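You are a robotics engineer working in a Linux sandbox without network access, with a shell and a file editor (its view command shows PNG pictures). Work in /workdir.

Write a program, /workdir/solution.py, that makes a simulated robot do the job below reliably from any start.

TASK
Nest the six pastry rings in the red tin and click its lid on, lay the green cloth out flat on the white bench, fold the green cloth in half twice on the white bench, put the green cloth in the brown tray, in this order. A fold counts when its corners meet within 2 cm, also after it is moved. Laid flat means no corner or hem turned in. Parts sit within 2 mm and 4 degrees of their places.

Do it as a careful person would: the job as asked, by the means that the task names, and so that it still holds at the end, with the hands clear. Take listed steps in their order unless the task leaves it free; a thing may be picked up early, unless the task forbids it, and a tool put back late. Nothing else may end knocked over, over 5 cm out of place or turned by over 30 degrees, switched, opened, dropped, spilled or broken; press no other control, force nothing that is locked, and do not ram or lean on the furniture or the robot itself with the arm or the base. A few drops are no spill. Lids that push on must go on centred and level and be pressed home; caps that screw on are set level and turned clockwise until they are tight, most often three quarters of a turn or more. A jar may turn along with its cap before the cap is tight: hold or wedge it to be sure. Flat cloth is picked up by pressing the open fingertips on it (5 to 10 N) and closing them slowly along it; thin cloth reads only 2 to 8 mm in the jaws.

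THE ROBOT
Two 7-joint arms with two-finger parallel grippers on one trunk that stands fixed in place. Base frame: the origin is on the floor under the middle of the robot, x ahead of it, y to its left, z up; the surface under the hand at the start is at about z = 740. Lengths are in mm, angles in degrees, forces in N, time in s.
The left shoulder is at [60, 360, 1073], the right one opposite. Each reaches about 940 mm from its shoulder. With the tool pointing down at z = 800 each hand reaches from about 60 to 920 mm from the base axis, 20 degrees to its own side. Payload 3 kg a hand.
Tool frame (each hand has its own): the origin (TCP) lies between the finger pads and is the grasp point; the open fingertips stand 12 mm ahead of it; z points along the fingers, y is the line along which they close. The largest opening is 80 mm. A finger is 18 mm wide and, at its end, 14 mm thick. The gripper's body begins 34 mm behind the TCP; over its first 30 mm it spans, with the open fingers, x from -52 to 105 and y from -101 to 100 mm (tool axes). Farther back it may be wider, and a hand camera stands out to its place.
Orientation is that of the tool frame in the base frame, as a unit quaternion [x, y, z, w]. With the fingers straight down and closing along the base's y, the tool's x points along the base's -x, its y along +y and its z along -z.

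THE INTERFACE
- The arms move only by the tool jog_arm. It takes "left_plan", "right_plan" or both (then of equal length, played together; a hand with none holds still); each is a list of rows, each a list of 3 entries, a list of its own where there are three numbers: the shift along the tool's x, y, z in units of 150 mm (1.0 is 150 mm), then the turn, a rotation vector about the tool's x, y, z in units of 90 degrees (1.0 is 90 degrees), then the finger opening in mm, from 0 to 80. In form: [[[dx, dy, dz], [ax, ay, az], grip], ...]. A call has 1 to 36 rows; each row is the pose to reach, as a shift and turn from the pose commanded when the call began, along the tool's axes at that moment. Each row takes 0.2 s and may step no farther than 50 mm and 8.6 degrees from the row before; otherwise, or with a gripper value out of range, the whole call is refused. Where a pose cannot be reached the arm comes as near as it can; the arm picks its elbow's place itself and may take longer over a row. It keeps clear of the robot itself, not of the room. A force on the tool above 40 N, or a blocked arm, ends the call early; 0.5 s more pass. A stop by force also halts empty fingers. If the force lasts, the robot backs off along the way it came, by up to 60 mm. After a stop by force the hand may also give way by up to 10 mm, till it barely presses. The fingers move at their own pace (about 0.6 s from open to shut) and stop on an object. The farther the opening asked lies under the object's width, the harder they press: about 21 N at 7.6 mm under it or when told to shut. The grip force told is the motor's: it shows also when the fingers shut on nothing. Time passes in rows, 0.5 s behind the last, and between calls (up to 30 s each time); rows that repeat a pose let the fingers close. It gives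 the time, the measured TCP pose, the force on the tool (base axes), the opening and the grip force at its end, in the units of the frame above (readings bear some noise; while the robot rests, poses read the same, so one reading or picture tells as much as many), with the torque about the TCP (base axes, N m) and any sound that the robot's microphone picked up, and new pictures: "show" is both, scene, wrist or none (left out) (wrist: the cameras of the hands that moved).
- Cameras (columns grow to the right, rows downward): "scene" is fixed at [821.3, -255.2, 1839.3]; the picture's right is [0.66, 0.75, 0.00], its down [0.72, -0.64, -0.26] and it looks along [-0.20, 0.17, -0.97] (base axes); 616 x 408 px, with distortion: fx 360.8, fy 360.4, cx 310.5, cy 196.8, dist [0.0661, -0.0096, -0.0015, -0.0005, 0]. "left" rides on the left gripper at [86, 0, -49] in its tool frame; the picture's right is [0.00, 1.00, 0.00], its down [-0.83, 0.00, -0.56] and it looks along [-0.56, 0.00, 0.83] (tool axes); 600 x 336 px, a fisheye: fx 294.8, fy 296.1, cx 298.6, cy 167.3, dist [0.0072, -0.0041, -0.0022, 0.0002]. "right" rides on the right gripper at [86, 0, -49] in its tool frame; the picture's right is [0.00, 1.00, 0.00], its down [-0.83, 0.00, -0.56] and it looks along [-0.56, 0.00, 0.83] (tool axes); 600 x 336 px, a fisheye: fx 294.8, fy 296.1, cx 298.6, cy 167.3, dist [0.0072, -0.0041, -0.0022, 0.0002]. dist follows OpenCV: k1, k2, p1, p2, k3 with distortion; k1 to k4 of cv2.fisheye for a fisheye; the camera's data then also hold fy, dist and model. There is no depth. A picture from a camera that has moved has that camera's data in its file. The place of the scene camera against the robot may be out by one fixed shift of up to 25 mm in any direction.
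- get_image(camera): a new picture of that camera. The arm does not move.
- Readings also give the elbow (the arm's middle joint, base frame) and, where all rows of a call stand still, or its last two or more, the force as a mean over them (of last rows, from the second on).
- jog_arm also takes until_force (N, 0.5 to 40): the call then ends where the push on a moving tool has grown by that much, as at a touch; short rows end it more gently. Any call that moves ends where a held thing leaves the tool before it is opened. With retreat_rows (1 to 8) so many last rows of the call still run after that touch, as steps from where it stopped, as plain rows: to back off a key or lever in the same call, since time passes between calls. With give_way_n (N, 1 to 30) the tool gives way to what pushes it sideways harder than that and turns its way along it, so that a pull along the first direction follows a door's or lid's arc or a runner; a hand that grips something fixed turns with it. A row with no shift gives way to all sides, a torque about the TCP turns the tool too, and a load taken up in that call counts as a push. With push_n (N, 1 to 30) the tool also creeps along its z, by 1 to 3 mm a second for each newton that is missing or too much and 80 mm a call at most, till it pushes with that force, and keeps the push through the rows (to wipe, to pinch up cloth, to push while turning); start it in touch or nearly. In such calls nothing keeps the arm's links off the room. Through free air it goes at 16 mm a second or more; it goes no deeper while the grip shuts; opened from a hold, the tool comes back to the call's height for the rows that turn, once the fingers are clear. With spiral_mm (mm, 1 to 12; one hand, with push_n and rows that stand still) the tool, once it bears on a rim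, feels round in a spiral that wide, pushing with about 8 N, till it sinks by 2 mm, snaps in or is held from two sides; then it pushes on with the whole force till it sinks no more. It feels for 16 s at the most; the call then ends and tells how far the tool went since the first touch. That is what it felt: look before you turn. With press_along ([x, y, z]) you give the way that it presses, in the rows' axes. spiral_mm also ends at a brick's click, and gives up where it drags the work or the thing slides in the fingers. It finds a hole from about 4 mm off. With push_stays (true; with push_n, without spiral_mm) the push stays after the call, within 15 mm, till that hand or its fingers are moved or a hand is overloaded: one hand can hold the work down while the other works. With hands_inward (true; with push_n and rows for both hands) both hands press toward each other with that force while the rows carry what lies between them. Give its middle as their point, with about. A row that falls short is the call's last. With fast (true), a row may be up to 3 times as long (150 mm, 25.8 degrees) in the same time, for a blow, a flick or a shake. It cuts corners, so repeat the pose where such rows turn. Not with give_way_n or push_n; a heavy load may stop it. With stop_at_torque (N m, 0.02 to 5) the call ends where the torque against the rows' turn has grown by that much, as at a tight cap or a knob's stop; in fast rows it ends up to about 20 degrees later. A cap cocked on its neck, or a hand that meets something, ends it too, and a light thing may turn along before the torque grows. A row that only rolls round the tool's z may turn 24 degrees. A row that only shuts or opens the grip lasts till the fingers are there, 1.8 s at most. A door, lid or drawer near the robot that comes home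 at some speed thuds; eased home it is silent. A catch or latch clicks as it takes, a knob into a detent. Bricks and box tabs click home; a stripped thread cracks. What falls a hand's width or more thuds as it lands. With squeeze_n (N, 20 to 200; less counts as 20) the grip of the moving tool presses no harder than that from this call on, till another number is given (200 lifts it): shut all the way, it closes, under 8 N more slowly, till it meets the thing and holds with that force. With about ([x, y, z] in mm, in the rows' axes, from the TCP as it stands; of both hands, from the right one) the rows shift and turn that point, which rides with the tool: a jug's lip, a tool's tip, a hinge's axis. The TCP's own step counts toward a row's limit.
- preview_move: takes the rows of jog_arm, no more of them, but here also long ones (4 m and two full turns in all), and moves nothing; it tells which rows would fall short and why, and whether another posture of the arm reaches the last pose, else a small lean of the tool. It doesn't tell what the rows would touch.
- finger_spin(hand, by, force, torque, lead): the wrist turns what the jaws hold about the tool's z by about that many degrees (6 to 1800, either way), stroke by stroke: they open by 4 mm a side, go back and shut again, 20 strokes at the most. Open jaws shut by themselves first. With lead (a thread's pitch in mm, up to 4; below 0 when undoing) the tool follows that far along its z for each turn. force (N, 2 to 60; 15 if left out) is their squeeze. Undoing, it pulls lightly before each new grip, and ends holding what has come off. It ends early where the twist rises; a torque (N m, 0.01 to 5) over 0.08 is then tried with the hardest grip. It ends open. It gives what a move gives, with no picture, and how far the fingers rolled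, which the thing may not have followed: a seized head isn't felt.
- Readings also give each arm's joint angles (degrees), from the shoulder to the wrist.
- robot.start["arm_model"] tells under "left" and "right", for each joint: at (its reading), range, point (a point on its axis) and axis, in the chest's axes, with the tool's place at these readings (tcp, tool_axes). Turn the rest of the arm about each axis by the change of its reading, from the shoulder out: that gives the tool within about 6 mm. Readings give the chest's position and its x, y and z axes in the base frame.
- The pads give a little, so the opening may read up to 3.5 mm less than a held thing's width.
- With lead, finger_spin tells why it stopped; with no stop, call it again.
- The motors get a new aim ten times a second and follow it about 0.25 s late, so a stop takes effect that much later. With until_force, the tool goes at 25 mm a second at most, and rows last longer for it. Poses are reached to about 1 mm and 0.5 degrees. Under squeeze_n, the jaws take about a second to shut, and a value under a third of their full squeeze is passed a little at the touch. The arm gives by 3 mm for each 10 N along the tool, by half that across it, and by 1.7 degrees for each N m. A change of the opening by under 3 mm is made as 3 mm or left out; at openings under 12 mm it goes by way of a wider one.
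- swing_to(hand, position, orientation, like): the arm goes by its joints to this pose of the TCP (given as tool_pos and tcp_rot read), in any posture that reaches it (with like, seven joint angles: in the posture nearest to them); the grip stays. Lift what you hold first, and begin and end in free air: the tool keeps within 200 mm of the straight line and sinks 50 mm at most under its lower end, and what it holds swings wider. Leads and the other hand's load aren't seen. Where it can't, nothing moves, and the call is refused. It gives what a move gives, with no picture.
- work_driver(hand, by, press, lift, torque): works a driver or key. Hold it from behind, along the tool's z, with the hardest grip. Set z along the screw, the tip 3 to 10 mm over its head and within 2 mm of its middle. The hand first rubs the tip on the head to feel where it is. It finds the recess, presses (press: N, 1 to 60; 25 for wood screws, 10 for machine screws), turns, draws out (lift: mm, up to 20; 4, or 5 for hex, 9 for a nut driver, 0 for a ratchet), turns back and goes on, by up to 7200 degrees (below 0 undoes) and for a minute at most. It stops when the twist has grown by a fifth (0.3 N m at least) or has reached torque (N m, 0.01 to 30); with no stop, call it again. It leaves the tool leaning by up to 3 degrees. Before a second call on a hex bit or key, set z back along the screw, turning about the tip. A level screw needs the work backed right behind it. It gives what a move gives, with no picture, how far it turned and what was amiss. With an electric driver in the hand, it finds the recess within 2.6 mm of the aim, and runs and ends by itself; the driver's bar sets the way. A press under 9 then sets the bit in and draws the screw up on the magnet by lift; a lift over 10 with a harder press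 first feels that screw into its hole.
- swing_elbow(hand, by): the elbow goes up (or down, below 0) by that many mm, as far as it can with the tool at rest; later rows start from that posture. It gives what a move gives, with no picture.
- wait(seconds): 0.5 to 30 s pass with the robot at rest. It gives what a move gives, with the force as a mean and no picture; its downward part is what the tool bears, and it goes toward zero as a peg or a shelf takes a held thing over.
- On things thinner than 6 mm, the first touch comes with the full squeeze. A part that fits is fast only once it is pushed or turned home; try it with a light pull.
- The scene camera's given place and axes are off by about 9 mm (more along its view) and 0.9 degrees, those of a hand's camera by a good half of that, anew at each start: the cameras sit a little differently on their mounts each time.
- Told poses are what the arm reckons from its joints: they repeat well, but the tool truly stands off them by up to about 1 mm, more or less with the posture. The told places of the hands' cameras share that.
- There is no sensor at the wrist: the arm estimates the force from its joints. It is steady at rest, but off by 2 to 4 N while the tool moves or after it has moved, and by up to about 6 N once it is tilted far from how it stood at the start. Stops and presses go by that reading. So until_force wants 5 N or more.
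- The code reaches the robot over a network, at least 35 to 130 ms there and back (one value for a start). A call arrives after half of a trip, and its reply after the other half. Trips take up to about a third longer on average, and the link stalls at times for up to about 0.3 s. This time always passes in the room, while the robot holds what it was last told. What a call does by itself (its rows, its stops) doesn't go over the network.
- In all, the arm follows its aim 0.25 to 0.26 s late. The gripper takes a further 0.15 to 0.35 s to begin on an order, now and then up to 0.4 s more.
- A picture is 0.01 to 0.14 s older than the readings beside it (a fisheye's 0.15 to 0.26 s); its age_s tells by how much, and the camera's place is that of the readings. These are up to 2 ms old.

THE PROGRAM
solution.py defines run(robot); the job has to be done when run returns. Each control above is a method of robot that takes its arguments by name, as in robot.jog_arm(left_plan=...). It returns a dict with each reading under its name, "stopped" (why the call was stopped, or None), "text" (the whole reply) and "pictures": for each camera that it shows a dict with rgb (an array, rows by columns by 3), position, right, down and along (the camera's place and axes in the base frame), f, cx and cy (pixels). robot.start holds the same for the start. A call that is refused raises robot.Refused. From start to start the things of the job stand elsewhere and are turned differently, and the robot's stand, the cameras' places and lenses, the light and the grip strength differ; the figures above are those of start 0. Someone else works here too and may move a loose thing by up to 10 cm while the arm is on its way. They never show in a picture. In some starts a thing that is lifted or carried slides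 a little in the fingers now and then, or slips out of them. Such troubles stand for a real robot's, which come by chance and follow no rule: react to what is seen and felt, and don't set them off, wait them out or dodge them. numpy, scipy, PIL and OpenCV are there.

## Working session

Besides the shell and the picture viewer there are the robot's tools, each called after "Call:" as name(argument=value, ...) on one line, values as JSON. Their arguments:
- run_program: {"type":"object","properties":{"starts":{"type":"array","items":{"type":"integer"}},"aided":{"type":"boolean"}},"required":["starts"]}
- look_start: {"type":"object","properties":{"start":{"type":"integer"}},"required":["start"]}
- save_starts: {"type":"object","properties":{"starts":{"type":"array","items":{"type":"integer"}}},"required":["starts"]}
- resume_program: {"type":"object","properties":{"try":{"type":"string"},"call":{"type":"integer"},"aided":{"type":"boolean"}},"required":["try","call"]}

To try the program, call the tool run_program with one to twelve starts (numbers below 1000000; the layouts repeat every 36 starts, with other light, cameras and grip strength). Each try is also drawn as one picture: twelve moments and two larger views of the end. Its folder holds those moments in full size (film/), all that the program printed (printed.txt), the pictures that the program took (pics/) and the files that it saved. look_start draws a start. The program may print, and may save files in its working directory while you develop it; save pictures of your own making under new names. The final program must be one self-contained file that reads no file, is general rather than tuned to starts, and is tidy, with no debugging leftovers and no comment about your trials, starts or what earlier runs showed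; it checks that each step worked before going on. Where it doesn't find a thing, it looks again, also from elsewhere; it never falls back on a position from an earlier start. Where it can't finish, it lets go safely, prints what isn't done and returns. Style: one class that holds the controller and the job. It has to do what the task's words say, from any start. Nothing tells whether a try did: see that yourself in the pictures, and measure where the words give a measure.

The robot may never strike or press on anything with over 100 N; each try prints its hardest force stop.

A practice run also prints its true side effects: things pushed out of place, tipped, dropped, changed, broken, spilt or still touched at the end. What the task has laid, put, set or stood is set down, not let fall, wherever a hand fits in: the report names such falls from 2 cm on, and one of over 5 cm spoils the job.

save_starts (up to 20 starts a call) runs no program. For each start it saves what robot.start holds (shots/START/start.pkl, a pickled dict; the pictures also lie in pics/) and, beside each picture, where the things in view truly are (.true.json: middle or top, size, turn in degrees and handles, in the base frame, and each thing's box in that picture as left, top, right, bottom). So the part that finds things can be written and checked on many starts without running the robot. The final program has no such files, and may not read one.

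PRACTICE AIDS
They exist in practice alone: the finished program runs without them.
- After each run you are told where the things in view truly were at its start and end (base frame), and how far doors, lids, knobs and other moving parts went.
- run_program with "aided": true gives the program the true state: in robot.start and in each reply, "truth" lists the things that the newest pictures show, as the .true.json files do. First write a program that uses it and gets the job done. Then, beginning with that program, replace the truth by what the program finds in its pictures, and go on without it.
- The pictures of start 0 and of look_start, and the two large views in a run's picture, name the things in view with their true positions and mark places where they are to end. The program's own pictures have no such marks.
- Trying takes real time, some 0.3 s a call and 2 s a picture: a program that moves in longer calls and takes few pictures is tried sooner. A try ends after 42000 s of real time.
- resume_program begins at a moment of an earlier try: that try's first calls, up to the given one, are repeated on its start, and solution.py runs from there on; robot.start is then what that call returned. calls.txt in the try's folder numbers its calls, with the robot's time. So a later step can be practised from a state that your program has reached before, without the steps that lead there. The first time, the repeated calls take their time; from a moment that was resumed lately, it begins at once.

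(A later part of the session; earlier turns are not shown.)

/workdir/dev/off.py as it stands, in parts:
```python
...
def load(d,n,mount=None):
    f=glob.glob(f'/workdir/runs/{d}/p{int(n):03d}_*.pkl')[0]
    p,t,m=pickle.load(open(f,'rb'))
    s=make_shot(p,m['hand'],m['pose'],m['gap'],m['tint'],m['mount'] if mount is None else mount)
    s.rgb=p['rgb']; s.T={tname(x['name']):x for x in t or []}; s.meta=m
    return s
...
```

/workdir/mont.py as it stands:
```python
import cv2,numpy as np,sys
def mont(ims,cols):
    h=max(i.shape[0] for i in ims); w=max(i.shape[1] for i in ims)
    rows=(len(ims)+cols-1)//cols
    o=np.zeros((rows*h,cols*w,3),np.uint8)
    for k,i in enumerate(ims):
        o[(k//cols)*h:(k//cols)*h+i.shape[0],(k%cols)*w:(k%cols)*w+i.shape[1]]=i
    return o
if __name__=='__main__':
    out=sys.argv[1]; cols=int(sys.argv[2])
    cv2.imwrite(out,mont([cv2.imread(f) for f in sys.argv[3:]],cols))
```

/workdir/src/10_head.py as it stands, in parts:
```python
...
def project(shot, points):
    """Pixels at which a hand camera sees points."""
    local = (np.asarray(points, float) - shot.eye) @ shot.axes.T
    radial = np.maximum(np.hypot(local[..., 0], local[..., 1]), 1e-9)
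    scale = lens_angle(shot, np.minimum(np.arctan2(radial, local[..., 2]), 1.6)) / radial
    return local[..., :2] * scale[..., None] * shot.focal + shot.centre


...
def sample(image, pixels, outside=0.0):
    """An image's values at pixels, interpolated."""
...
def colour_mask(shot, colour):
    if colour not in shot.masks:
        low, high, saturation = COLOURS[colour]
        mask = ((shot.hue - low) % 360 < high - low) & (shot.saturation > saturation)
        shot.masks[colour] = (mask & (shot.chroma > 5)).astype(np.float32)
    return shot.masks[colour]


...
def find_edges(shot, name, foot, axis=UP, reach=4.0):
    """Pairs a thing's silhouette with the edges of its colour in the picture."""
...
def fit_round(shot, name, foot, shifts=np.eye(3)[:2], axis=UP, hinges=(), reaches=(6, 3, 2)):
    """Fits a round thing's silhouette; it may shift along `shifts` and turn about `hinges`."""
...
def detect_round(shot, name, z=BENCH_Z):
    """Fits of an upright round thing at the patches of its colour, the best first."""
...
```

```bash
cd /workdir && cat dev/dev.py dev/cd.py dev/f1.py dev/off.py build.sh; cat mm.py mv.py sl.py
```

```text
import pickle, time, traceback
np.set_printoptions(precision=1, suppress=True, linewidth=220)
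def log(*a):
    with open('log.txt','a') as f: print(*a,file=f)
def tname(n): return n.replace(' pastry ring','').replace('red tin lid','lid').replace('red tin','tin').replace('green cloth','cloth')
class Dev(Job):
    n=0
    def __init__(s,robot):
        super().__init__(robot); s.T={}; s.see(robot.start); s.t0=time.time()
    def see(s,r):
        for t in r.get('truth') or []: s.T[tname(t['name'])]=t
    def log(s,*a): log(f"[{s.state['clock']:.0f}s p{s.n}]",*a)
    def jog(s,plans,**o):
        super().jog(plans,**o)
        for l in s.state['text'].split('\n'):
            if not l.startswith(('left_','right_','chest','clock','left joints allow','right joints allow','stops so far')) and 'as much as was asked' not in l: s.log('  !',l[:200])
    def shoot(s,hand):
        real=s.robot.get_image; box={}
        class P:
            def get_image(_,camera):
                box['r']=real(camera=camera); return box['r']
        rob=s.robot; s.robot=P()
        try: shot=super().shoot(hand)
        finally: s.robot=rob
        s.n+=1; s.see(box['r']); shot.n=s.n
        pickle.dump((box['r']['pictures'][hand],box['r'].get('truth'),dict(hand=hand,pose=shot.pose,gap=s.gap(hand),tint=s.tint[hand],mount=s.mount[hand])),open(f'p{s.n:03d}_{hand}.pkl','wb'))
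        return shot
    def scene(s):
        r=s.robot.get_image(camera='scene'); s.n+=1; s.see(r)
        pickle.dump((r['pictures']['scene'],r.get('truth'),{}),open(f'p{s.n:03d}_scene.pkl','wb'))
def traced(name,show=lambda s,a,r:''):
    f=getattr(Job,name)
    def g(s,*a,**k):
        try: r=f(s,*a,**k)
        except Failed as e:
            s.log(name,'FAILED',e); raise
        s.log(name,*[x for x in a if isinstance(x,str)],show(s,a,r)); return r
    setattr(Dev,name,g)
def guarded(s,f):
    try: f()
    except Failed as e: s.log('FAILED',e); print('FAILED',e)
    except Exception: s.log(traceback.format_exc()); print(traceback.format_exc()[-400:])
    s.log('END real',int(time.time()-s.t0))
def own(s):
    c=s.T.get('cloth')
    if not c: return ''
    o=np.array(c['own_corners']); d=np.linalg.norm(o[:,None]-o,axis=2); n=np.sort(d,axis=1)
    return f"own {[[int(round(v)) for v in p] for p in o]} nn {n[:,1].max():.0f} all {d.max():.0f} open {c['lies_open']} top {c['top_z']:.0f}".replace(', ',',')
def mapimg(s,shot,points=None):
    rgb=pickle.load(open(f'p{shot.n:03d}_{shot.hand}.pkl','rb'))[0]['rgb']
    im=map_of(shot,np.ascontiguousarray(rgb[...,::-1]))
    if points is not None:
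        for c in find_corners(points): cv2.circle(im,tuple(int(v) for v in to_cells(c.tip)),4,(0,255,255),1)
    for p in (s.T.get('cloth') or {}).get('own_corners',[]): cv2.drawMarker(im,tuple(int(v) for v in to_cells(p)),(0,0,255),cv2.MARKER_CROSS,5,1)
    cv2.imwrite(f'm{shot.n:03d}.jpg',im[:400,130:650][::-1,::-1])
_shoot=Dev.shoot
def shoot(s,hand):
    s.last=_shoot(s,hand); return s.last
Dev.shoot=shoot
def rs(r): return f"mid {r.middle} ax {r.axis:.0f} L {r.lengths} B {r.breadths} rough {r.rough:.0f} blunt {r.blunt:.0f}"
def see_show(s,a,r):
    r=r[0]
    mapimg(s,s.last,r)
    if r is None: return 'none'
    return f"area {area(r)/1e3:.0f} "+' '.join(f"({c.tip[0]:.0f},{c.tip[1]:.0f} a{c.angle:.0f} b{c.blunt:.0f})" for c in find_corners(r))+'\n      '+rs(fit_rectangle(r))+'\n      '+own(s)
traced('cloth_outline',see_show)
def G(s): return f"gaps {s.gap(LEFT)} {s.gap(RIGHT)}"
def F(s,h): return np.array(s.state[h+'_contact_force'])
_jog=Dev.jog
def jog(s,plans,**o):
    _jog(s,plans,**o)
    if 'push_n' in o and 'press_along' not in o and list(plans.values())[0][-1][2]==0: s.log('pinch',*[f"{x} {s.pose(x)} Fz {F(s,x)[2]:.0f} gap {s.gap(x)}" for x in plans])
Dev.jog=jog
traced('stretch',lambda s,a,r:f"{r:.0f} {G(s)} F {F(s,LEFT)} {F(s,RIGHT)}")
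traced('trail',lambda s,a,r:f"{a[1]:.0f} gap {s.gap(a[0])}")
traced('lay',lambda s,a,r:f"{G(s)} {s.pose(LEFT)} {s.pose(RIGHT)}")
traced('slide_tin',lambda s,a,r:f"{s.places['tin']}")
traced('find_tray',lambda s,a,r:rs(s.tray)+f" true {s.T.get('brown tray',{}).get('centre')}")
traced('make_room',lambda s,a,r:f"work {s.work} near {s.near_edge:.0f} left {s.left_edge:.0f}")
traced('choose_edge',lambda s,a,r:'none' if r is None else f"{r.corners[LEFT].tip} {r.corners[RIGHT].tip} way {r.way} flaw {r.flaw:.0f} over {r.overhang:.0f}")
for _n in ('put_down','lay_by_diagonal','lay_by_edge','take_anywhere','fold_first','fold_second','stow','slide_tray','spread'): traced(_n)
_seam=seam_contrast
def seam_contrast(shot,start,along):
    r=_seam(shot,start,along); log(f'   seam p{shot.n} {start} {heading(along):.0f} {r:.3f}'); return r
MOUNTS={27:([4.58,-3.06,6.69,.52,-.66,.04,.32],[-2.85,-2.75,8.06,-.21,.23,-.01,.33]),11:([.93,1.96,-12.39,-.07,.4,-.62,.09],[4.05,3.38,.16,-.43,.86,.04,.12])}
def resumed(robot,st=None,mount=None):
    s=Dev(robot); s.scene()
    s.mount={h:np.array(m,float) for h,m in zip(HANDS,mount or MOUNTS[st])}
    for h in HANDS: s.grip[h]=80. if s.gap(h)>12 else 0.
    b=s.T['white bench']['top']; s.near_edge=b[0]-340; s.left_edge=b[1]+610
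    t=s.T.get('tin') or s.T['lid']; s.places={'tin':np.r_[t['centre'][:2],BENCH_Z]}; s.places['lid']=s.places['tin']; s.nested=[*RINGS,'lid']
    c=np.array(s.T['brown tray']['centre'][:2] if 'brown tray' in s.T else s.T['shift tray']['top'][:2]); s.tray_home=(np.array([b[0]-140,b[1]-400.]),0.)
    s.tray=SimpleNamespace(middle=c,axis=0.,corners=c+np.array([[-160,-125],[160,-125],[160,125],[-160,125.]]))
    s.work=np.array([max(s.near_edge+190,600),max(b[1]+70,20)],float); s.cloth=np.array(s.T['cloth']['centre'][:2])
    return s
_carry=Job.move_pair
def move_pair(s,*a,**k):
    r=_carry(s,*a,**k)
    if getattr(s,'verbose',0): s.scene(); s.log('  carry',np.array(a[-1][:5]),G(s),own(s))
    return r
Job.move_pair=move_pair
def J(s): return ' '.join(str([int(q) for q in s.state[h+'_joint angles']]).replace(' ','') for h in HANDS)
_cn=corner_near
def corner_near(shot,xy,way,reach,z=BENCH_Z+2):
    s=Dev.me
    try: r=_cn(shot,xy,way,reach,z)
    except Failed: mapimg(s,shot); log(f'   corner p{shot.n} {shot.hand} NOT FOUND near {xy}'); raise
    c=r; r=c.tip
    o=np.array((s.T.get('cloth') or {}).get('own_corners',[[0,0,0]])); o=o[np.argsort(np.linalg.norm(o[:,:2]-r,axis=1)+(o[:,2]>765)*99)]
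    mapimg(s,shot); log(f'   corner p{shot.n} {shot.hand} {r} moved {r-xy} true-seen {o[0,:2]-r} z{o[0,2]:.0f} a{c.angle:.0f}'); return c
_init=Dev.__init__
def init(s,robot): _init(s,robot); Dev.me=s; s.stroke=8.; s.peel=12.; s.k1=(29.,54.); s.scoop_pitch=11.
Dev.__init__=init
def rel(s,line):
    o=oc(s); f=direction(line-90); l=direction(line); d=np.linalg.norm(o[:,None]-o,axis=2)
    return f"(v,u,z) {[[round((q-o[0])[:2]@f),round((q-o[0])[:2]@l),round(q[2])] for q in o]} nn {np.sort(d,axis=1)[:,1].max():.0f} all {d.max():.0f}".replace(', ',',')
def side_views(s,xy,yaws,hand=LEFT):
    s.grip[hand]=80.
    for yaw in yaws:
        p=pose_at(np.array(xy)-25*direction(yaw),795,yaw); s.look_from(hand,p,z=800)
def oc(s): s.scene(); return np.array(s.T['cloth']['own_corners'])
def dbg(s):
    if getattr(s,'verbose',0): s.scene(); s.log('  at',s.pose(LEFT),s.pose(RIGHT),G(s),own(s))
    if getattr(s,'verbose',0)>1 and s.pose(LEFT)[2]<800: s.shoot(LEFT); s.shoot(RIGHT)
Job.dbg=dbg
_pinch=Job.pinch
def pinch(s,poses,ways=None):
    _pinch(s,poses,ways); s.dbg()
Job.pinch=pinch
def spread_rows(s,hand,openings,pitches,now_pitch,fw,pin):
    here=s.pose(hand); g0=max(s.gap(hand),4); out=[]
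    for g,p in zip(openings,pitches):
        q=shifted(turned(here,across(fw),p-now_pitch),pin*fw*(max(g,4)-g0)/2)
        r=s.rows(hand,[q])[0]; r[2]=float(g); out.append(r)
    return out

_see=Job.see_cloth
def see_cloth(s,*a,**k):
    if s.state['clock']>getattr(s,'limit',1500): raise RuntimeError('dev time limit')
    return _see(s,*a,**k)
Job.see_cloth=see_cloth
def corner_views(s,tag,hand,tip,yaw0,views):
    s.park(OTHER[hand]); s.grip[hand]=80.; ns=[]
    for dy,tilt,z,d in views:
        yaw=yaw0+dy; m=s.bearing(hand,tip)-SIDE[hand]*45; yaw=m+wrap(yaw-m)
        p=pose_at(tip,z,yaw,tilt); p[:2]-=(tool_axes(p)@CAMERA)[:2]+d*direction(yaw)
        if s.slack(hand,p)<5: ns.append(0); continue
        ns.append(s.look_from(hand,p,z=805).n)
    s.go(hand,s.lean(hand,raised(s.pose(hand),860)))
    s.log('VIEWS',tag,hand,ns,tip,round(yaw0))
def rel2(s,line):
    o=oc(s); f=direction(line-90); l=direction(line); d=np.linalg.norm(o[:,None]-o,axis=2)
    k=[[round((q-o[0])[:2]@f),round((q-o[0])[:2]@l),round(q[2])] for q in o]
    return f"{k} nn {np.sort(d,axis=1)[:,1].max():.0f} all {d.max():.0f} top {s.T['cloth']['top_z']:.0f}".replace(', ',',')
def mark(s,*a):
    s.log('MARK',*a); print(f"[{s.state['clock']:.0f}]",*a)
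V1=[(0,-15,795,85),(0,25,815,10)]
V2=[(0,-15,797,85),(45,-15,797,85),(-45,-15,797,85),(0,25,815,10)]
def attempt(s):
    pts=s.spread(); s.scene(); mark(s,'flat',own(s))
    s.verbose=1; s.fold_first(pts); s.verbose=0
    pts=s.see_cloth(); mark(s,'fold1',rel2(s,45))
    tips,line=rear_corners(pts,45)
    for h in HANDS: corner_views(s,'f1'+h[0],LEFT,tips[h],heading(inward(line,h)),V1)
    o=oc(s); d=np.linalg.norm(o[:,None]-o,axis=2)
    if np.sort(d,axis=1)[:,1].max()>30: raise Failed('fold 1 is off')
    pts=s.see_cloth(); s.verbose=1; s.fold_second(pts); s.verbose=0
    pts=s.see_cloth(); mark(s,'fold2',rel2(s,90))
    tips,line=rear_corners(pts,90)
    corner_views(s,'f2',LEFT,tips[LEFT],heading(inward(line,LEFT)),V2)
    return pts
def finish(s,pts):
    far=np.sort(pts[:,0])[-40:].mean()
    s.slide_tray(np.array([far+155,fit_rectangle(pts).middle[1]]),90)
    s.stow(s.see_cloth()); mark(s,'stowed',rel2(s,90))
    s.slide_tray(*s.tray_home); s.slide_tin(s.tin_home); mark(s,'home',rel2(s,0))
def exp(s):
    s.fill_tin(); s.tin_home=s.places['tin'][:2]; s.log('MOUNT',[np.round(s.mount[h],2).tolist() for h in HANDS]); s.make_room()
    for _ in range(2):
        try: pts=attempt(s); break
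        except Failed as e: s.verbose=0; mark(s,'failed',e); s.put_down()
    else: return
    finish(s,pts)
def run(robot):
    s=Dev(robot); guarded(s,lambda:exp(s))
import pickle,glob,sys,os
exec(open('/workdir/src/10_head.py').read())
for _f in sorted(glob.glob('/workdir/src/2*.py')): exec(open(_f).read())
sys.path.insert(0,'/workdir')
from mont import mont
np.set_printoptions(precision=2, suppress=True, linewidth=200)
def tname(n): return n.replace(' pastry ring','').replace('red tin lid','lid').replace('red tin','tin').replace('green cloth','cloth')
def load(d,n,mount=None):
    f=glob.glob(f'/workdir/runs/{d}/p{int(n):03d}_*.pkl')[0]
    p,t,m=pickle.load(open(f,'rb'))
    s=make_shot(p,m['hand'],m['pose'],m['gap'],m['tint'],m['mount'] if mount is None else mount)
    s.rgb=p['rgb']; s.T={tname(x['name']):x for x in t or []}; s.meta=m
    return s
def big(s,k=3): return cv2.resize(cv2.cvtColor(s.rgb,cv2.COLOR_RGB2BGR),None,fx=k,fy=k,interpolation=cv2.INTER_CUBIC)
def dots(im,px,c,k=3,r=2):
    for p in np.reshape(px,(-1,2)): cv2.circle(im,tuple(int(round(v)) for v in (p+.5)*k-.5),r,c,-1)
#!/bin/bash
cd /workdir
if [ -n "$1" ]; then cat src/[1-8]*.py dev/dev.py "$@" > solution.py; else cat src/*.py > solution.py; fi
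python3 -m py_compile solution.py && date
import sys,glob,cv2,pickle,numpy as np
from mont import mont
# mm.py RUN cols scale start:N ... : cropped maps with truth corners numbered
sys.path.insert(0,'dev')
ims=[]; sc=float(sys.argv[3])
for it in sys.argv[4:]:
    st,ns=it.split(':')
    for n in ns.split(','):
        d=glob.glob(f'runs/{sys.argv[1]}_start{st}')[0]
        im=cv2.imread(f'{d}/m{int(n):03d}.jpg')[45:320,75:440]
        im=np.clip(im*1.35,0,255).astype(np.uint8)
        im=cv2.resize(im,None,fx=sc,fy=sc,interpolation=cv2.INTER_AREA if sc<1 else cv2.INTER_CUBIC); cv2.putText(im,f'{st}:{n}',(3,14),0,.5,(0,255,255),1); ims.append(im)
cv2.imwrite('view/a.png',mont(ims,int(sys.argv[2])))
import sys,glob,cv2,pickle,numpy as np
from mont import mont
# mv.py RUN cols items : N = picture, mN = map
d=sorted(glob.glob(f'runs/{sys.argv[1]}*'))[-1]; ims=[]
for n in sys.argv[3:]:
    dd=d
    if ':' in n: dd,n=n.split(':'); dd=sorted(glob.glob(f'runs/*{dd}'))[-1]
    if n[0]=='m': im=cv2.imread(f'{dd}/m{int(n[1:]):03d}.jpg')[30:340,20:520]
    else:
        f=glob.glob(f'{dd}/p{int(n):03d}_*.pkl')[0]; im=np.ascontiguousarray(pickle.load(open(f,'rb'))[0]['rgb'][...,::-1])
        im=cv2.resize(im[10:345,120:560],(407,310)) if 'scene' in f else cv2.resize(im,(500,280),interpolation=cv2.INTER_AREA)
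    im=np.ascontiguousarray(im); cv2.putText(im,n,(3,14),0,.5,(0,255,255),1); ims.append(im)
cv2.imwrite('view/a.png',mont(ims,int(sys.argv[2])))
import sys,re,glob
# sl.py RUN [from to] : compact spread log
for d in sorted(glob.glob(f'runs/{sys.argv[1]}*')):
    t0,t1=(int(sys.argv[2]),int(sys.argv[3])) if len(sys.argv)>2 else (0,9999)
    print('==',d); L=open(d+'/log.txt').read().split('\n'); out=[]; t=0; last=''
    for i,l in enumerate(L):
        m=re.match(r'\[(\d+)s p(\d+)\] (.*)',l)
        if not m: continue
        t=int(m[1]); b=m[3]
        if not t0<=t<=t1: continue
        if b.startswith('cloth_outline area'): last=f"p{m[2]} a{b.split()[2]}"
        elif b.startswith('choose_edge'): out.append(f"\n{t} {last} "+('none' if 'none' in b else re.sub(r'\.\d','',b[12:]).replace('  ',' ')))
        elif b.startswith('pinch'): out.append('g'+'/'.join(re.findall(r'gap ([\d.]+)',b)))
        elif b.startswith('stretch') and 'FAILED' not in b: out.append('S'+b.split()[1])
        elif b.startswith('trail') and 'FAILED' not in b: out.append('t'+b.split()[1][0])
        elif 'FAILED' in b: out.append('<'+b.replace('FAILED ','')[:50]+'>')
        elif b.startswith('MARK'): out.append('\n'+b[:150])
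        elif b.startswith('  !'): out.append('!'+re.sub(r'.*?(\d+ N|out of reach|heard.{0,12}|fell short|blocked|left the).*',r'\1',b)[:40])
    print(' '.join(out))
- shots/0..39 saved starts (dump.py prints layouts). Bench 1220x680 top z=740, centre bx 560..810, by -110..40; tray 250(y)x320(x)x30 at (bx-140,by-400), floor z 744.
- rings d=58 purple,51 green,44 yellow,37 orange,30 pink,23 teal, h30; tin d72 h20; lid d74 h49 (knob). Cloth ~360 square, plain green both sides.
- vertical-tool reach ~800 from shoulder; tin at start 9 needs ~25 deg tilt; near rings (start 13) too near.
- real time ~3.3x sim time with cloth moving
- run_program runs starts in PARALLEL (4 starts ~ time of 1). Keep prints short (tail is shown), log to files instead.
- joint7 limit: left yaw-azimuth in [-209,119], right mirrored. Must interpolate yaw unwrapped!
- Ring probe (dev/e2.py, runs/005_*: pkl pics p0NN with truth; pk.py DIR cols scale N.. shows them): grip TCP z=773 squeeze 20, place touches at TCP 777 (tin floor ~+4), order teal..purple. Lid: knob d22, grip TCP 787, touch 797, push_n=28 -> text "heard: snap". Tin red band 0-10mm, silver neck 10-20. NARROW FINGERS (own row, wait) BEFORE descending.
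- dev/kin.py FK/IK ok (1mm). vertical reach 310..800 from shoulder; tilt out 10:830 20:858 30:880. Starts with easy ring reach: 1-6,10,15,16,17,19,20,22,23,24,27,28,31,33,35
< truncated lines 261-265 >
...,21,25,26,29,34} last call. 12-start run costs ~12k tokens!
```

```bash
cd /workdir && python3 sl.py 073 0 1000 | cut -c1-260
```

```text
== runs/073_start1
<the tin is not found>
== runs/073_start10
!heard: snap 
289 p46 a39 none g4.2 tr g2.4 tl g1.9 S599 
403 p49 a100 [419 288] [706 -78] way 1 flaw 13 over 56 g2.6/2.4 S435 
457 p55 a167 [447 271] [ 435 -219] way -1 flaw 10 over 8 g2.4/2.4 S436 
MARK flat own [[415,261,748],[767,264,741],[767,-229,742],[417,-229,746]] nn 352 all 605 open 0.98 top 750 g2.0/2.4 <fold_first a corner of the cloth is not where it s> 
MARK failed a corner of the cloth is not where it should be 
574 p67 a92 [668 311] [467 -75. ] way -1 flaw 27 over 154 g2.4/3.2 S490 
630 p72 a79 [711 111] [ 417 -245] way 1 flaw 22 over 46 g2.4/2.6 S418 
682 p78 a160 [789. 252] [ 771 -222] way 1 flaw 48 over 5 g2.4/2.6 S421 
746 p82 a165 [787 257] [ 779 -220] way 1 flaw 33 over 1 g2.2/2.6 S431 
797 p86 a167 [785. 261.] [ 781 -220] way 1 flaw 22 over 1 g2.6/2.6 S431 g2.6 tr g2.9 tl g2.6 S552 
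975 p93 a92 none
== runs/073_start13
!heard: snap 
298 p45 a36 none g6.5 tr tr g6.7 tl g2.1 S504 tr g0.0 <lay_by_diagonal a pinch missed the cloth> 
448 p50 a41 none g9.2 tr tr g3.1 tl g6.9 S444 tr g2.5 S509 tl g3.1 S600 
662 p56 a90 [659 78] [ 455 -317] way 1 flaw 22 over 94 g1.9/2.7 !left the <stretch the cloth slipped> <lay_by_edge the cloth slipped> 
710 p61 a32 none g3.4 tr g2.1 tl g2.3 S591 
818 p65 a80 none g2.7 tr g2.5 tl g3.8 S570 
943 p68 a85 [408 277] [ 657 -133] way 1 flaw 33 over 104 g3.4/0.0 <lay_by_edge a pinch missed the cloth> 
991 p73 a84 [402 274] [ 656 -131] way 1 flaw 37 over 105
== runs/073_start15
!heard: snap 
324 p50 a42 none g7.4 tr tr g7.8 tl g8.6 S502 tr g3.5 S511 tl g3.1 S524 <lay_by_diagonal the cloth is tangled> 
524 p56 a33 none g7.4 tl tl g4.3 tr g2.3 S571 
662 p60 a83 [459 288] [ 659 -108] way 1 flaw 28 over 81 !40 N g30.0/28.1 g8.6/0.0 <lay_by_edge a pinch missed the cloth> 
702 p65 a85 [454 282] [ 664 -100] way 1 flaw 32 over 80 g3.1/2.3 S407 
751 p71 a136 [774 241] [ 756 -197] way 1 flaw 35 over 11 g3.5/5.5 S397 
811 p75 a140 [776 249] [ 799 -216] way 1 flaw 36 over 4 g3.5/2.7 S417 
872 p79 a142 [772. 259] [ 785 -218] way 1 flaw 24 over 2 g3.5/2.7 S427 g2.3 tr g2.3 tl g3.5
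== runs/073_start3
!heard: snap 
330 p52 a51 none g7.3 tr g3.6 tl g2.6 S579 
450 p55 a93 none g5.0 tr g3.3 tl g5.0 S588 
559 p60 a71 none !40 N g37.3 !40 N g22.4 !40 N g22.1 g3.3 tl g3.3 tr g2.6 S571 
685 p63 a83 none !left the g8.2 g3.3 tl !40 N g37.6 !40 N g19.8 g3.3 tr g6.9 S530 tl !40 N g30.7 g4.0 S531 tr g6.6 S536 <lay_by_diagonal the cloth is tangled> 
895 p70 a32 none g0.0 <take_anywhere a pinch missed the cloth> 
928 p71 a33 none g0.0 <take_anywhere a pinch missed the cloth> 
963 p72 a33 none g2.0 tr tr
== runs/073_start34
!out of reach !heard: snap 
347 p51 a38 none g7.4 tr g7.0 tl g2.7 S599 
467 p54 a97 [747. 124] [ 479 -262] way 1 flaw 23 over 87 g2.3/3.1 S428 
528 p60 a159 [498 290] [ 511 -203] way -1 flaw 10 over 19 g2.3/7.4 !left the <stretch the cloth slipped> <lay_by_edge the cloth slipped> 
572 p63 a50 none g5.1 tr g7.8 tl g3.1 S585 
679 p66 a78 none g9.4 tl g4.7 tr g3.1 S597 
789 p69 a85 none g3.5 tl g3.1 tr g3.1 S597 
899 p72 a91 none g0.0 <take_anywhere a pinch missed the cloth> 
933 p73 a93 none g2.3 tr tr g11.7
```

```bash
cd /workdir && cat runs/073_start1/log.txt | cut -c1-200 | head -20; sed -n 1,140p src/40_rings.py
```

```text
[31s p9] FAILED the tin is not found
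[31s p9] END real 31

    # ------------------------------------------------------------ finding the tin and its rings

    def survey(self, names):
        """Looks over the bench until these things are found; returns the pictures."""
        views = [((420, 280), 380, 0), ((700, 280), 380, 0), ((560, 130), 330, -85),
                 ((560, 420), 330, -85), ((800, 100), 260, 0), ((800, 430), 260, 0),
                 ((330, 100), 260, 0), ((330, 430), 260, 0), ((560, -150), 330, -30)]
        self.park(RIGHT)
        shots, found = [], {name: [] for name in ROUND}
        for xy, height, yaw in views:
            shots.append(self.look_from(LEFT, self.view_pose(LEFT, np.array(xy), height, yaw)))
            for name in {*names, "lid"}:
                found[name] += [fit for fit in detect_round(shots[-1], name)
                                if fit.match > (0.5 if name == "tin" else 0.62)]
            found["tin"] = [fit for fit in found["tin"] if not any(
                np.linalg.norm(fit.foot - lid.foot) < 45 and lid.match > 0.7 for lid in found["lid"])]
            if all(found[name] for name in names) and len(shots) >= 2:
                break
        for name in names:
            if not found[name]:
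                raise Failed(f"the {label(name)} is not found")
            self.places[name] = max(found[name], key=lambda fit: fit.match + sum(
                other.match * other.count for other in found[name]
                if np.linalg.norm(other.foot - fit.foot) < 20)).foot
        return shots

    def calibrate(self, shots):
        """Finds how the hand cameras sit on their mounts, from views of the rings all round."""
        rings = np.array([self.places[name][:2] for name in RINGS])
        middle = (rings.mean(axis=0) + [560, 280]) / 2
        shots.append(self.look_from(LEFT, self.view_pose(LEFT, middle, 270, self.bearing(LEFT, middle) + 80)))
        near = min(rings[1:], key=lambda xy: np.linalg.norm(xy - [560, 280]))
        for twist in (85, -5, -95, -185):
            shots.append(self.look_from(LEFT, pose_at(near, 824, self.bearing(LEFT, near) + twist), z=824))
        shots.append(self.look_from(LEFT, self.view_pose(LEFT, middle, 270, self.bearing(LEFT, middle) - 175)))
        self.park(LEFT)
        near = min(rings, key=lambda xy: np.linalg.norm(xy - [480, -50]))
        for twist, xy, height in ((0, (middle + near) / 2, 330), (0, near, 150), (90, near, 150),
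                                  (-80, near, 190)):
            shots.append(self.look_from(RIGHT, self.view_pose(RIGHT, xy, height, self.bearing(RIGHT, xy) + twist)))
        self.park(RIGHT)
        mounts, self.places = adjust_mounts(shots, self.places, self.mount)
        self.mount.update(mounts)
        green = sum(map_of(shot, colour_mask(shot, "cloth") * shot.visible, BENCH_Z + 25) for shot in shots[:2])
        green = cv2.morphologyEx((green > 0.5).astype(np.uint8), cv2.MORPH_OPEN, disc(9))
        self.pile = to_bench(np.argwhere(green[::6, ::6])[:, ::-1] * 6)
        self.near_edge = bench_edge(shots[:2], rings.mean(axis=0), direction(180))[0]
        self.left_edge = bench_edge(shots[:2], rings.mean(axis=0), direction(90))[1]

    def locate(self, shot, name):
        """Updates a thing's place from a close picture; gives how far off it was, or None."""
        known = self.places[name]
        fit = fit_round(shot, name, known)
        if fit.match < 0.6 or np.linalg.norm(fit.foot - known) > 6:
            rival = {"tin": "lid", "lid": "tin"}.get(name)
            fits = [fit for fit in [fit] + detect_round(shot, name)
                    if fit.match >= 0.6 and np.linalg.norm(fit.foot - known) < 130
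                    and (rival is None or np.linalg.norm(fit.foot - self.places[rival]) > 40)]
            if not fits:
                return None
            fit = max(fits, key=lambda fit: fit.match * fit.count)
        self.places[name] = fit.foot - (self.tin_bias * sight(shot, fit.foot) if name == "tin" else 0)
        return float(np.linalg.norm(self.places[name] - known))

    def look_at_tin(self):
        """Two close pictures of the tin from different sides; updates its place."""
        for _ in range(4):
            hand = self.tin_hand()
            self.park(OTHER[hand])
            tin, here = self.places["tin"], self.pose(hand)
            views = [view for tilt in TILTS for twist in range(-180, 91, 15) for view in close_views(
                pose_at(tin, tin[2] + 36, self.bearing(hand, tin) + SIDE[hand] * twist, tilt))
                if self.slack(hand, view) > 5]
            sides = [heading(tin - view[:3] - tool_axes(view) @ CAMERA) for view in views]

            def effort(pair):
                a, b = (views[i] for i in pair)
                return (abs(a[3] - here[3]) / 2 + abs(a[3] - b[3]) + 4 * (a[4] + b[4])
                        + 5 * max(0, 88 - abs(wrap(sides[pair[0]] - sides[pair[1]]))))

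            shots = []
            for index in min(np.ndindex(len(views), len(views)), key=effort):
                near = np.linalg.norm(self.pose(hand)[:2] - tin[:2]) < 130
                shots.append(self.look_from(hand, views[index], z=0 if near else 840))
                off = self.locate(shots[-1], "tin")
                if off is None:
                    self.find_again("tin")
                if off is None or off > 15:
                    break
            else:
                fits = [fit_round(shot, "tin", self.places["tin"]).foot for shot in shots]
                self.places["tin"], bias = cross_bearings(shots, fits)
                self.tin_bias = float(np.clip((self.tin_bias + bias) / 2 if self.tin_bias else bias, -2, 2))
                return shots
        raise Failed("the tin is not where it was seen")

    def notice_moves(self, shot, skip):
        """Notes the other loose things that a picture shows elsewhere; tells whether any is."""
        moved = False
        for name in set(self.places) - {skip, "tin", *self.nested}:
            fits = [fit for fit in detect_round(shot, name) if fit.match > 0.8 and fit.count > 40]
            if fits and 12 < np.linalg.norm(fits[0].foot - self.places[name]) < 130:
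                self.places[name], moved = fits[0].foot, True
        return moved

    # ------------------------------------------------------------ planning grasps

    def obstacles(self, skip):
        """Rows of x, y, radius and top of what stands on the bench."""
        rows = []
        for name, foot in self.places.items():
            if name not in skip and name not in self.nested:
                rows.append([*foot[:2], ROUND[name][1], BENCH_Z + (34 if name == "tin" else 31)])
                if name == "lid":
                    rows.append([*foot[:2], KNOB / 2, BENCH_Z + KNOB_TOP])
        return np.reshape(rows, (-1, 4))

    def clearance(self, pose, opening, skip):
        """The least distance of the hand's parts from the things round about."""
        fingers = [[x, side * (opening / 2 + y), z] for x in (-9, 9) for side in (-1, 1)
                   for y, z in ((0, TIP), (14, TIP), (20, -4), (30, -18))]
        body = [[x, y, -34] for x in (-52, -20, 20, 60, 105) for y in range(-100, 101, 25)]
        points = pose[:3] + np.array(fingers + body) @ tool_axes(pose).T
        things = np.vstack([self.obstacles(skip),
                            np.c_[self.pile, np.tile([-8, BENCH_Z + 40], (len(self.pile), 1))]])
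        level = np.linalg.norm(points[:, None, :2] - things[:, :2], axis=2) - things[:, 2]
        return float(np.maximum(level, 2 * (points[:, None, 2] - things[:, 3])).min(initial=100))

    def best_grasp(self, hand, name, foot, tilt):
        """The cost and pose of the best grasp, with this tilt, of a thing whose foot is there."""
        options = [(np.inf, None)]
        skip = (name, "tin") if foot[2] > BENCH_Z else (name,)
        for twist in range(-180, 91, 15):
            yaw = self.bearing(hand, foot) + SIDE[hand] * twist
            pose = pose_at(foot, foot[2] + hold_height(name), yaw, tilt)
            slack = min(self.slack(hand, pose), self.slack(hand, shifted(pose, 60 * UP)),
                        self.slack(hand, self.close_view(hand, pose)))
            room = self.clearance(pose, width(name) + 12, skip) if slack > 0 else 0
            if room > 2:
```

```bash
cd /workdir && cat > /tmp/t.py <<'E'
exec(open('/workdir/dev/off.py').read())
for n in range(1,10):
    s=load('073_start1',n)
    print(n,s.pose,[(k,[(f.foot[:2].round(),round(f.match,2),f.count) for f in detect_round(s,k)]) for k in ('tin','lid')], s.T.get('tin',{}).get('centre'), s.T.get('lid',{}).get('centre'))
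E
python3 /tmp/t.py; python3 mv.py 073_start1 3 1 2 3 4 6 8; python3 - <<'E'
import cv2
im=cv2.imread('/workdir/view/a.png'); print(im.shape)
E
```

```text
1 [ 469.5   280.1  1035.     -0.03   30.13   -0.13] [('tin', [(array([549., 414.]), 0.5, 17)]), ('lid', [(array([602., 182.]), 1.0, 55)])] [543.0, 410.0, 750.0] [593.0, 184.0, 764.0]
2 [ 697.    280.   1044.9    -0.02   19.81   -0.12] [('tin', [(array([594., 183.]), 0.97, 30), (array([544., 412.]), 0.45, 15)]), ('lid', [(array([594., 182.]), 0.95, 78)])] [543.0, 410.0, 750.0] [593.0, 184.0, 764.0]
3 [564.1   80.   984.4  -85.18  30.17   0.12] [('tin', [(array([592., 181.]), 0.92, 23)]), ('lid', [(array([592., 181.]), 0.91, 75)])] [543.0, 410.0, 750.0] [593.0, 184.0, 764.0]
4 [563.5  370.7  984.   -84.83  30.05  -0.12] [('tin', [(array([592., 173.]), 1.0, 30)]), ('lid', [(array([592., 173.]), 0.97, 29)])] [543.0, 410.0, 750.0] [593.0, 184.0, 764.0]
5 [736.1   99.4  951.6    0.11  -0.11  -0.  ] [('tin', []), ('lid', [])] [543.0, 410.0, 750.0] [593.0, 184.0, 764.0]
6 [782.3  430.2  936.7   -0.23  10.1   -0.02] [('tin', []), ('lid', [])] [543.0, 410.0, 750.0] [593.0, 184.0, 764.0]
7 [379.9   99.8  914.    -0.07  30.13  -0.26] [('tin', []), ('lid', [])] [543.0, 410.0, 750.0] [593.0, 184.0, 764.0]
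8 [380.2  430.1  916.3    0.16  30.13   0.16] [('tin', []), ('lid', [])] [543.0, 410.0, 750.0] [593.0, 184.0, 764.0]
9 [ 520.6  -128.1  1006.4   -30.01    9.91    0.19] [('tin', []), ('lid', [(array([599., 194.]), 0.95, 78)])] [543.0, 410.0, 750.0] [593.0, 184.0, 764.0]
(560, 1500, 3)
```

```bash
cd /workdir && cat > /tmp/t.py <<'E'
exec(open('/workdir/dev/off.py').read())
ims=[]
for n in (1,2,4,8):
    s=load('073_start1',n)
    c=project(s,np.array([543,410,750.])).astype(int)
    im=np.ascontiguousarray(s.rgb[...,::-1]); m=(colour_mask(s,'red')*255).astype(np.uint8)
    x0,y0=np.clip(c-45,0,[510,246])
    a=cv2.resize(im[y0:y0+90,x0:x0+90],None,fx=3,fy=3,interpolation=cv2.INTER_CUBIC); b=cv2.resize(np.dstack([m]*3)[y0:y0+90,x0:x0+90],None,fx=3,fy=3,interpolation=cv2.INTER_NEAREST)
    ims.append(np.vstack([a,b]))
    f=fit_round(s,'tin',np.array([543,410,740.])); print(n,c,f.foot,f.match,f.count,s.tint)
    e=find_edges(s,'tin',np.array([543,410,740.])); print(len(e.points),e.seen)
    pts=project(s,np.array([543,410,745.])+36*np.array([[np.cos(a),np.sin(a),0] for a in np.arctan2(s.eye[1]-410,s.eye[0]-543)+np.linspace(-1.2,1.2,7)]))
    print(sample(s.hue,pts),sample(s.saturation,pts),sample(s.chroma,pts))
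cv2.imwrite('view/a.png',np.hstack(ims))
E
python3 /tmp/t.py
```

```text
Traceback (most recent call last):
  File "/tmp/t.py", line 10, in <module>
    f=fit_round(s,'tin',np.array([543,410,740.])); print(n,c,f.foot,f.match,f.count,s.tint)
                                                                                    ^^^^^^
AttributeError: 'types.SimpleNamespace' object has no attribute 'tint'
```

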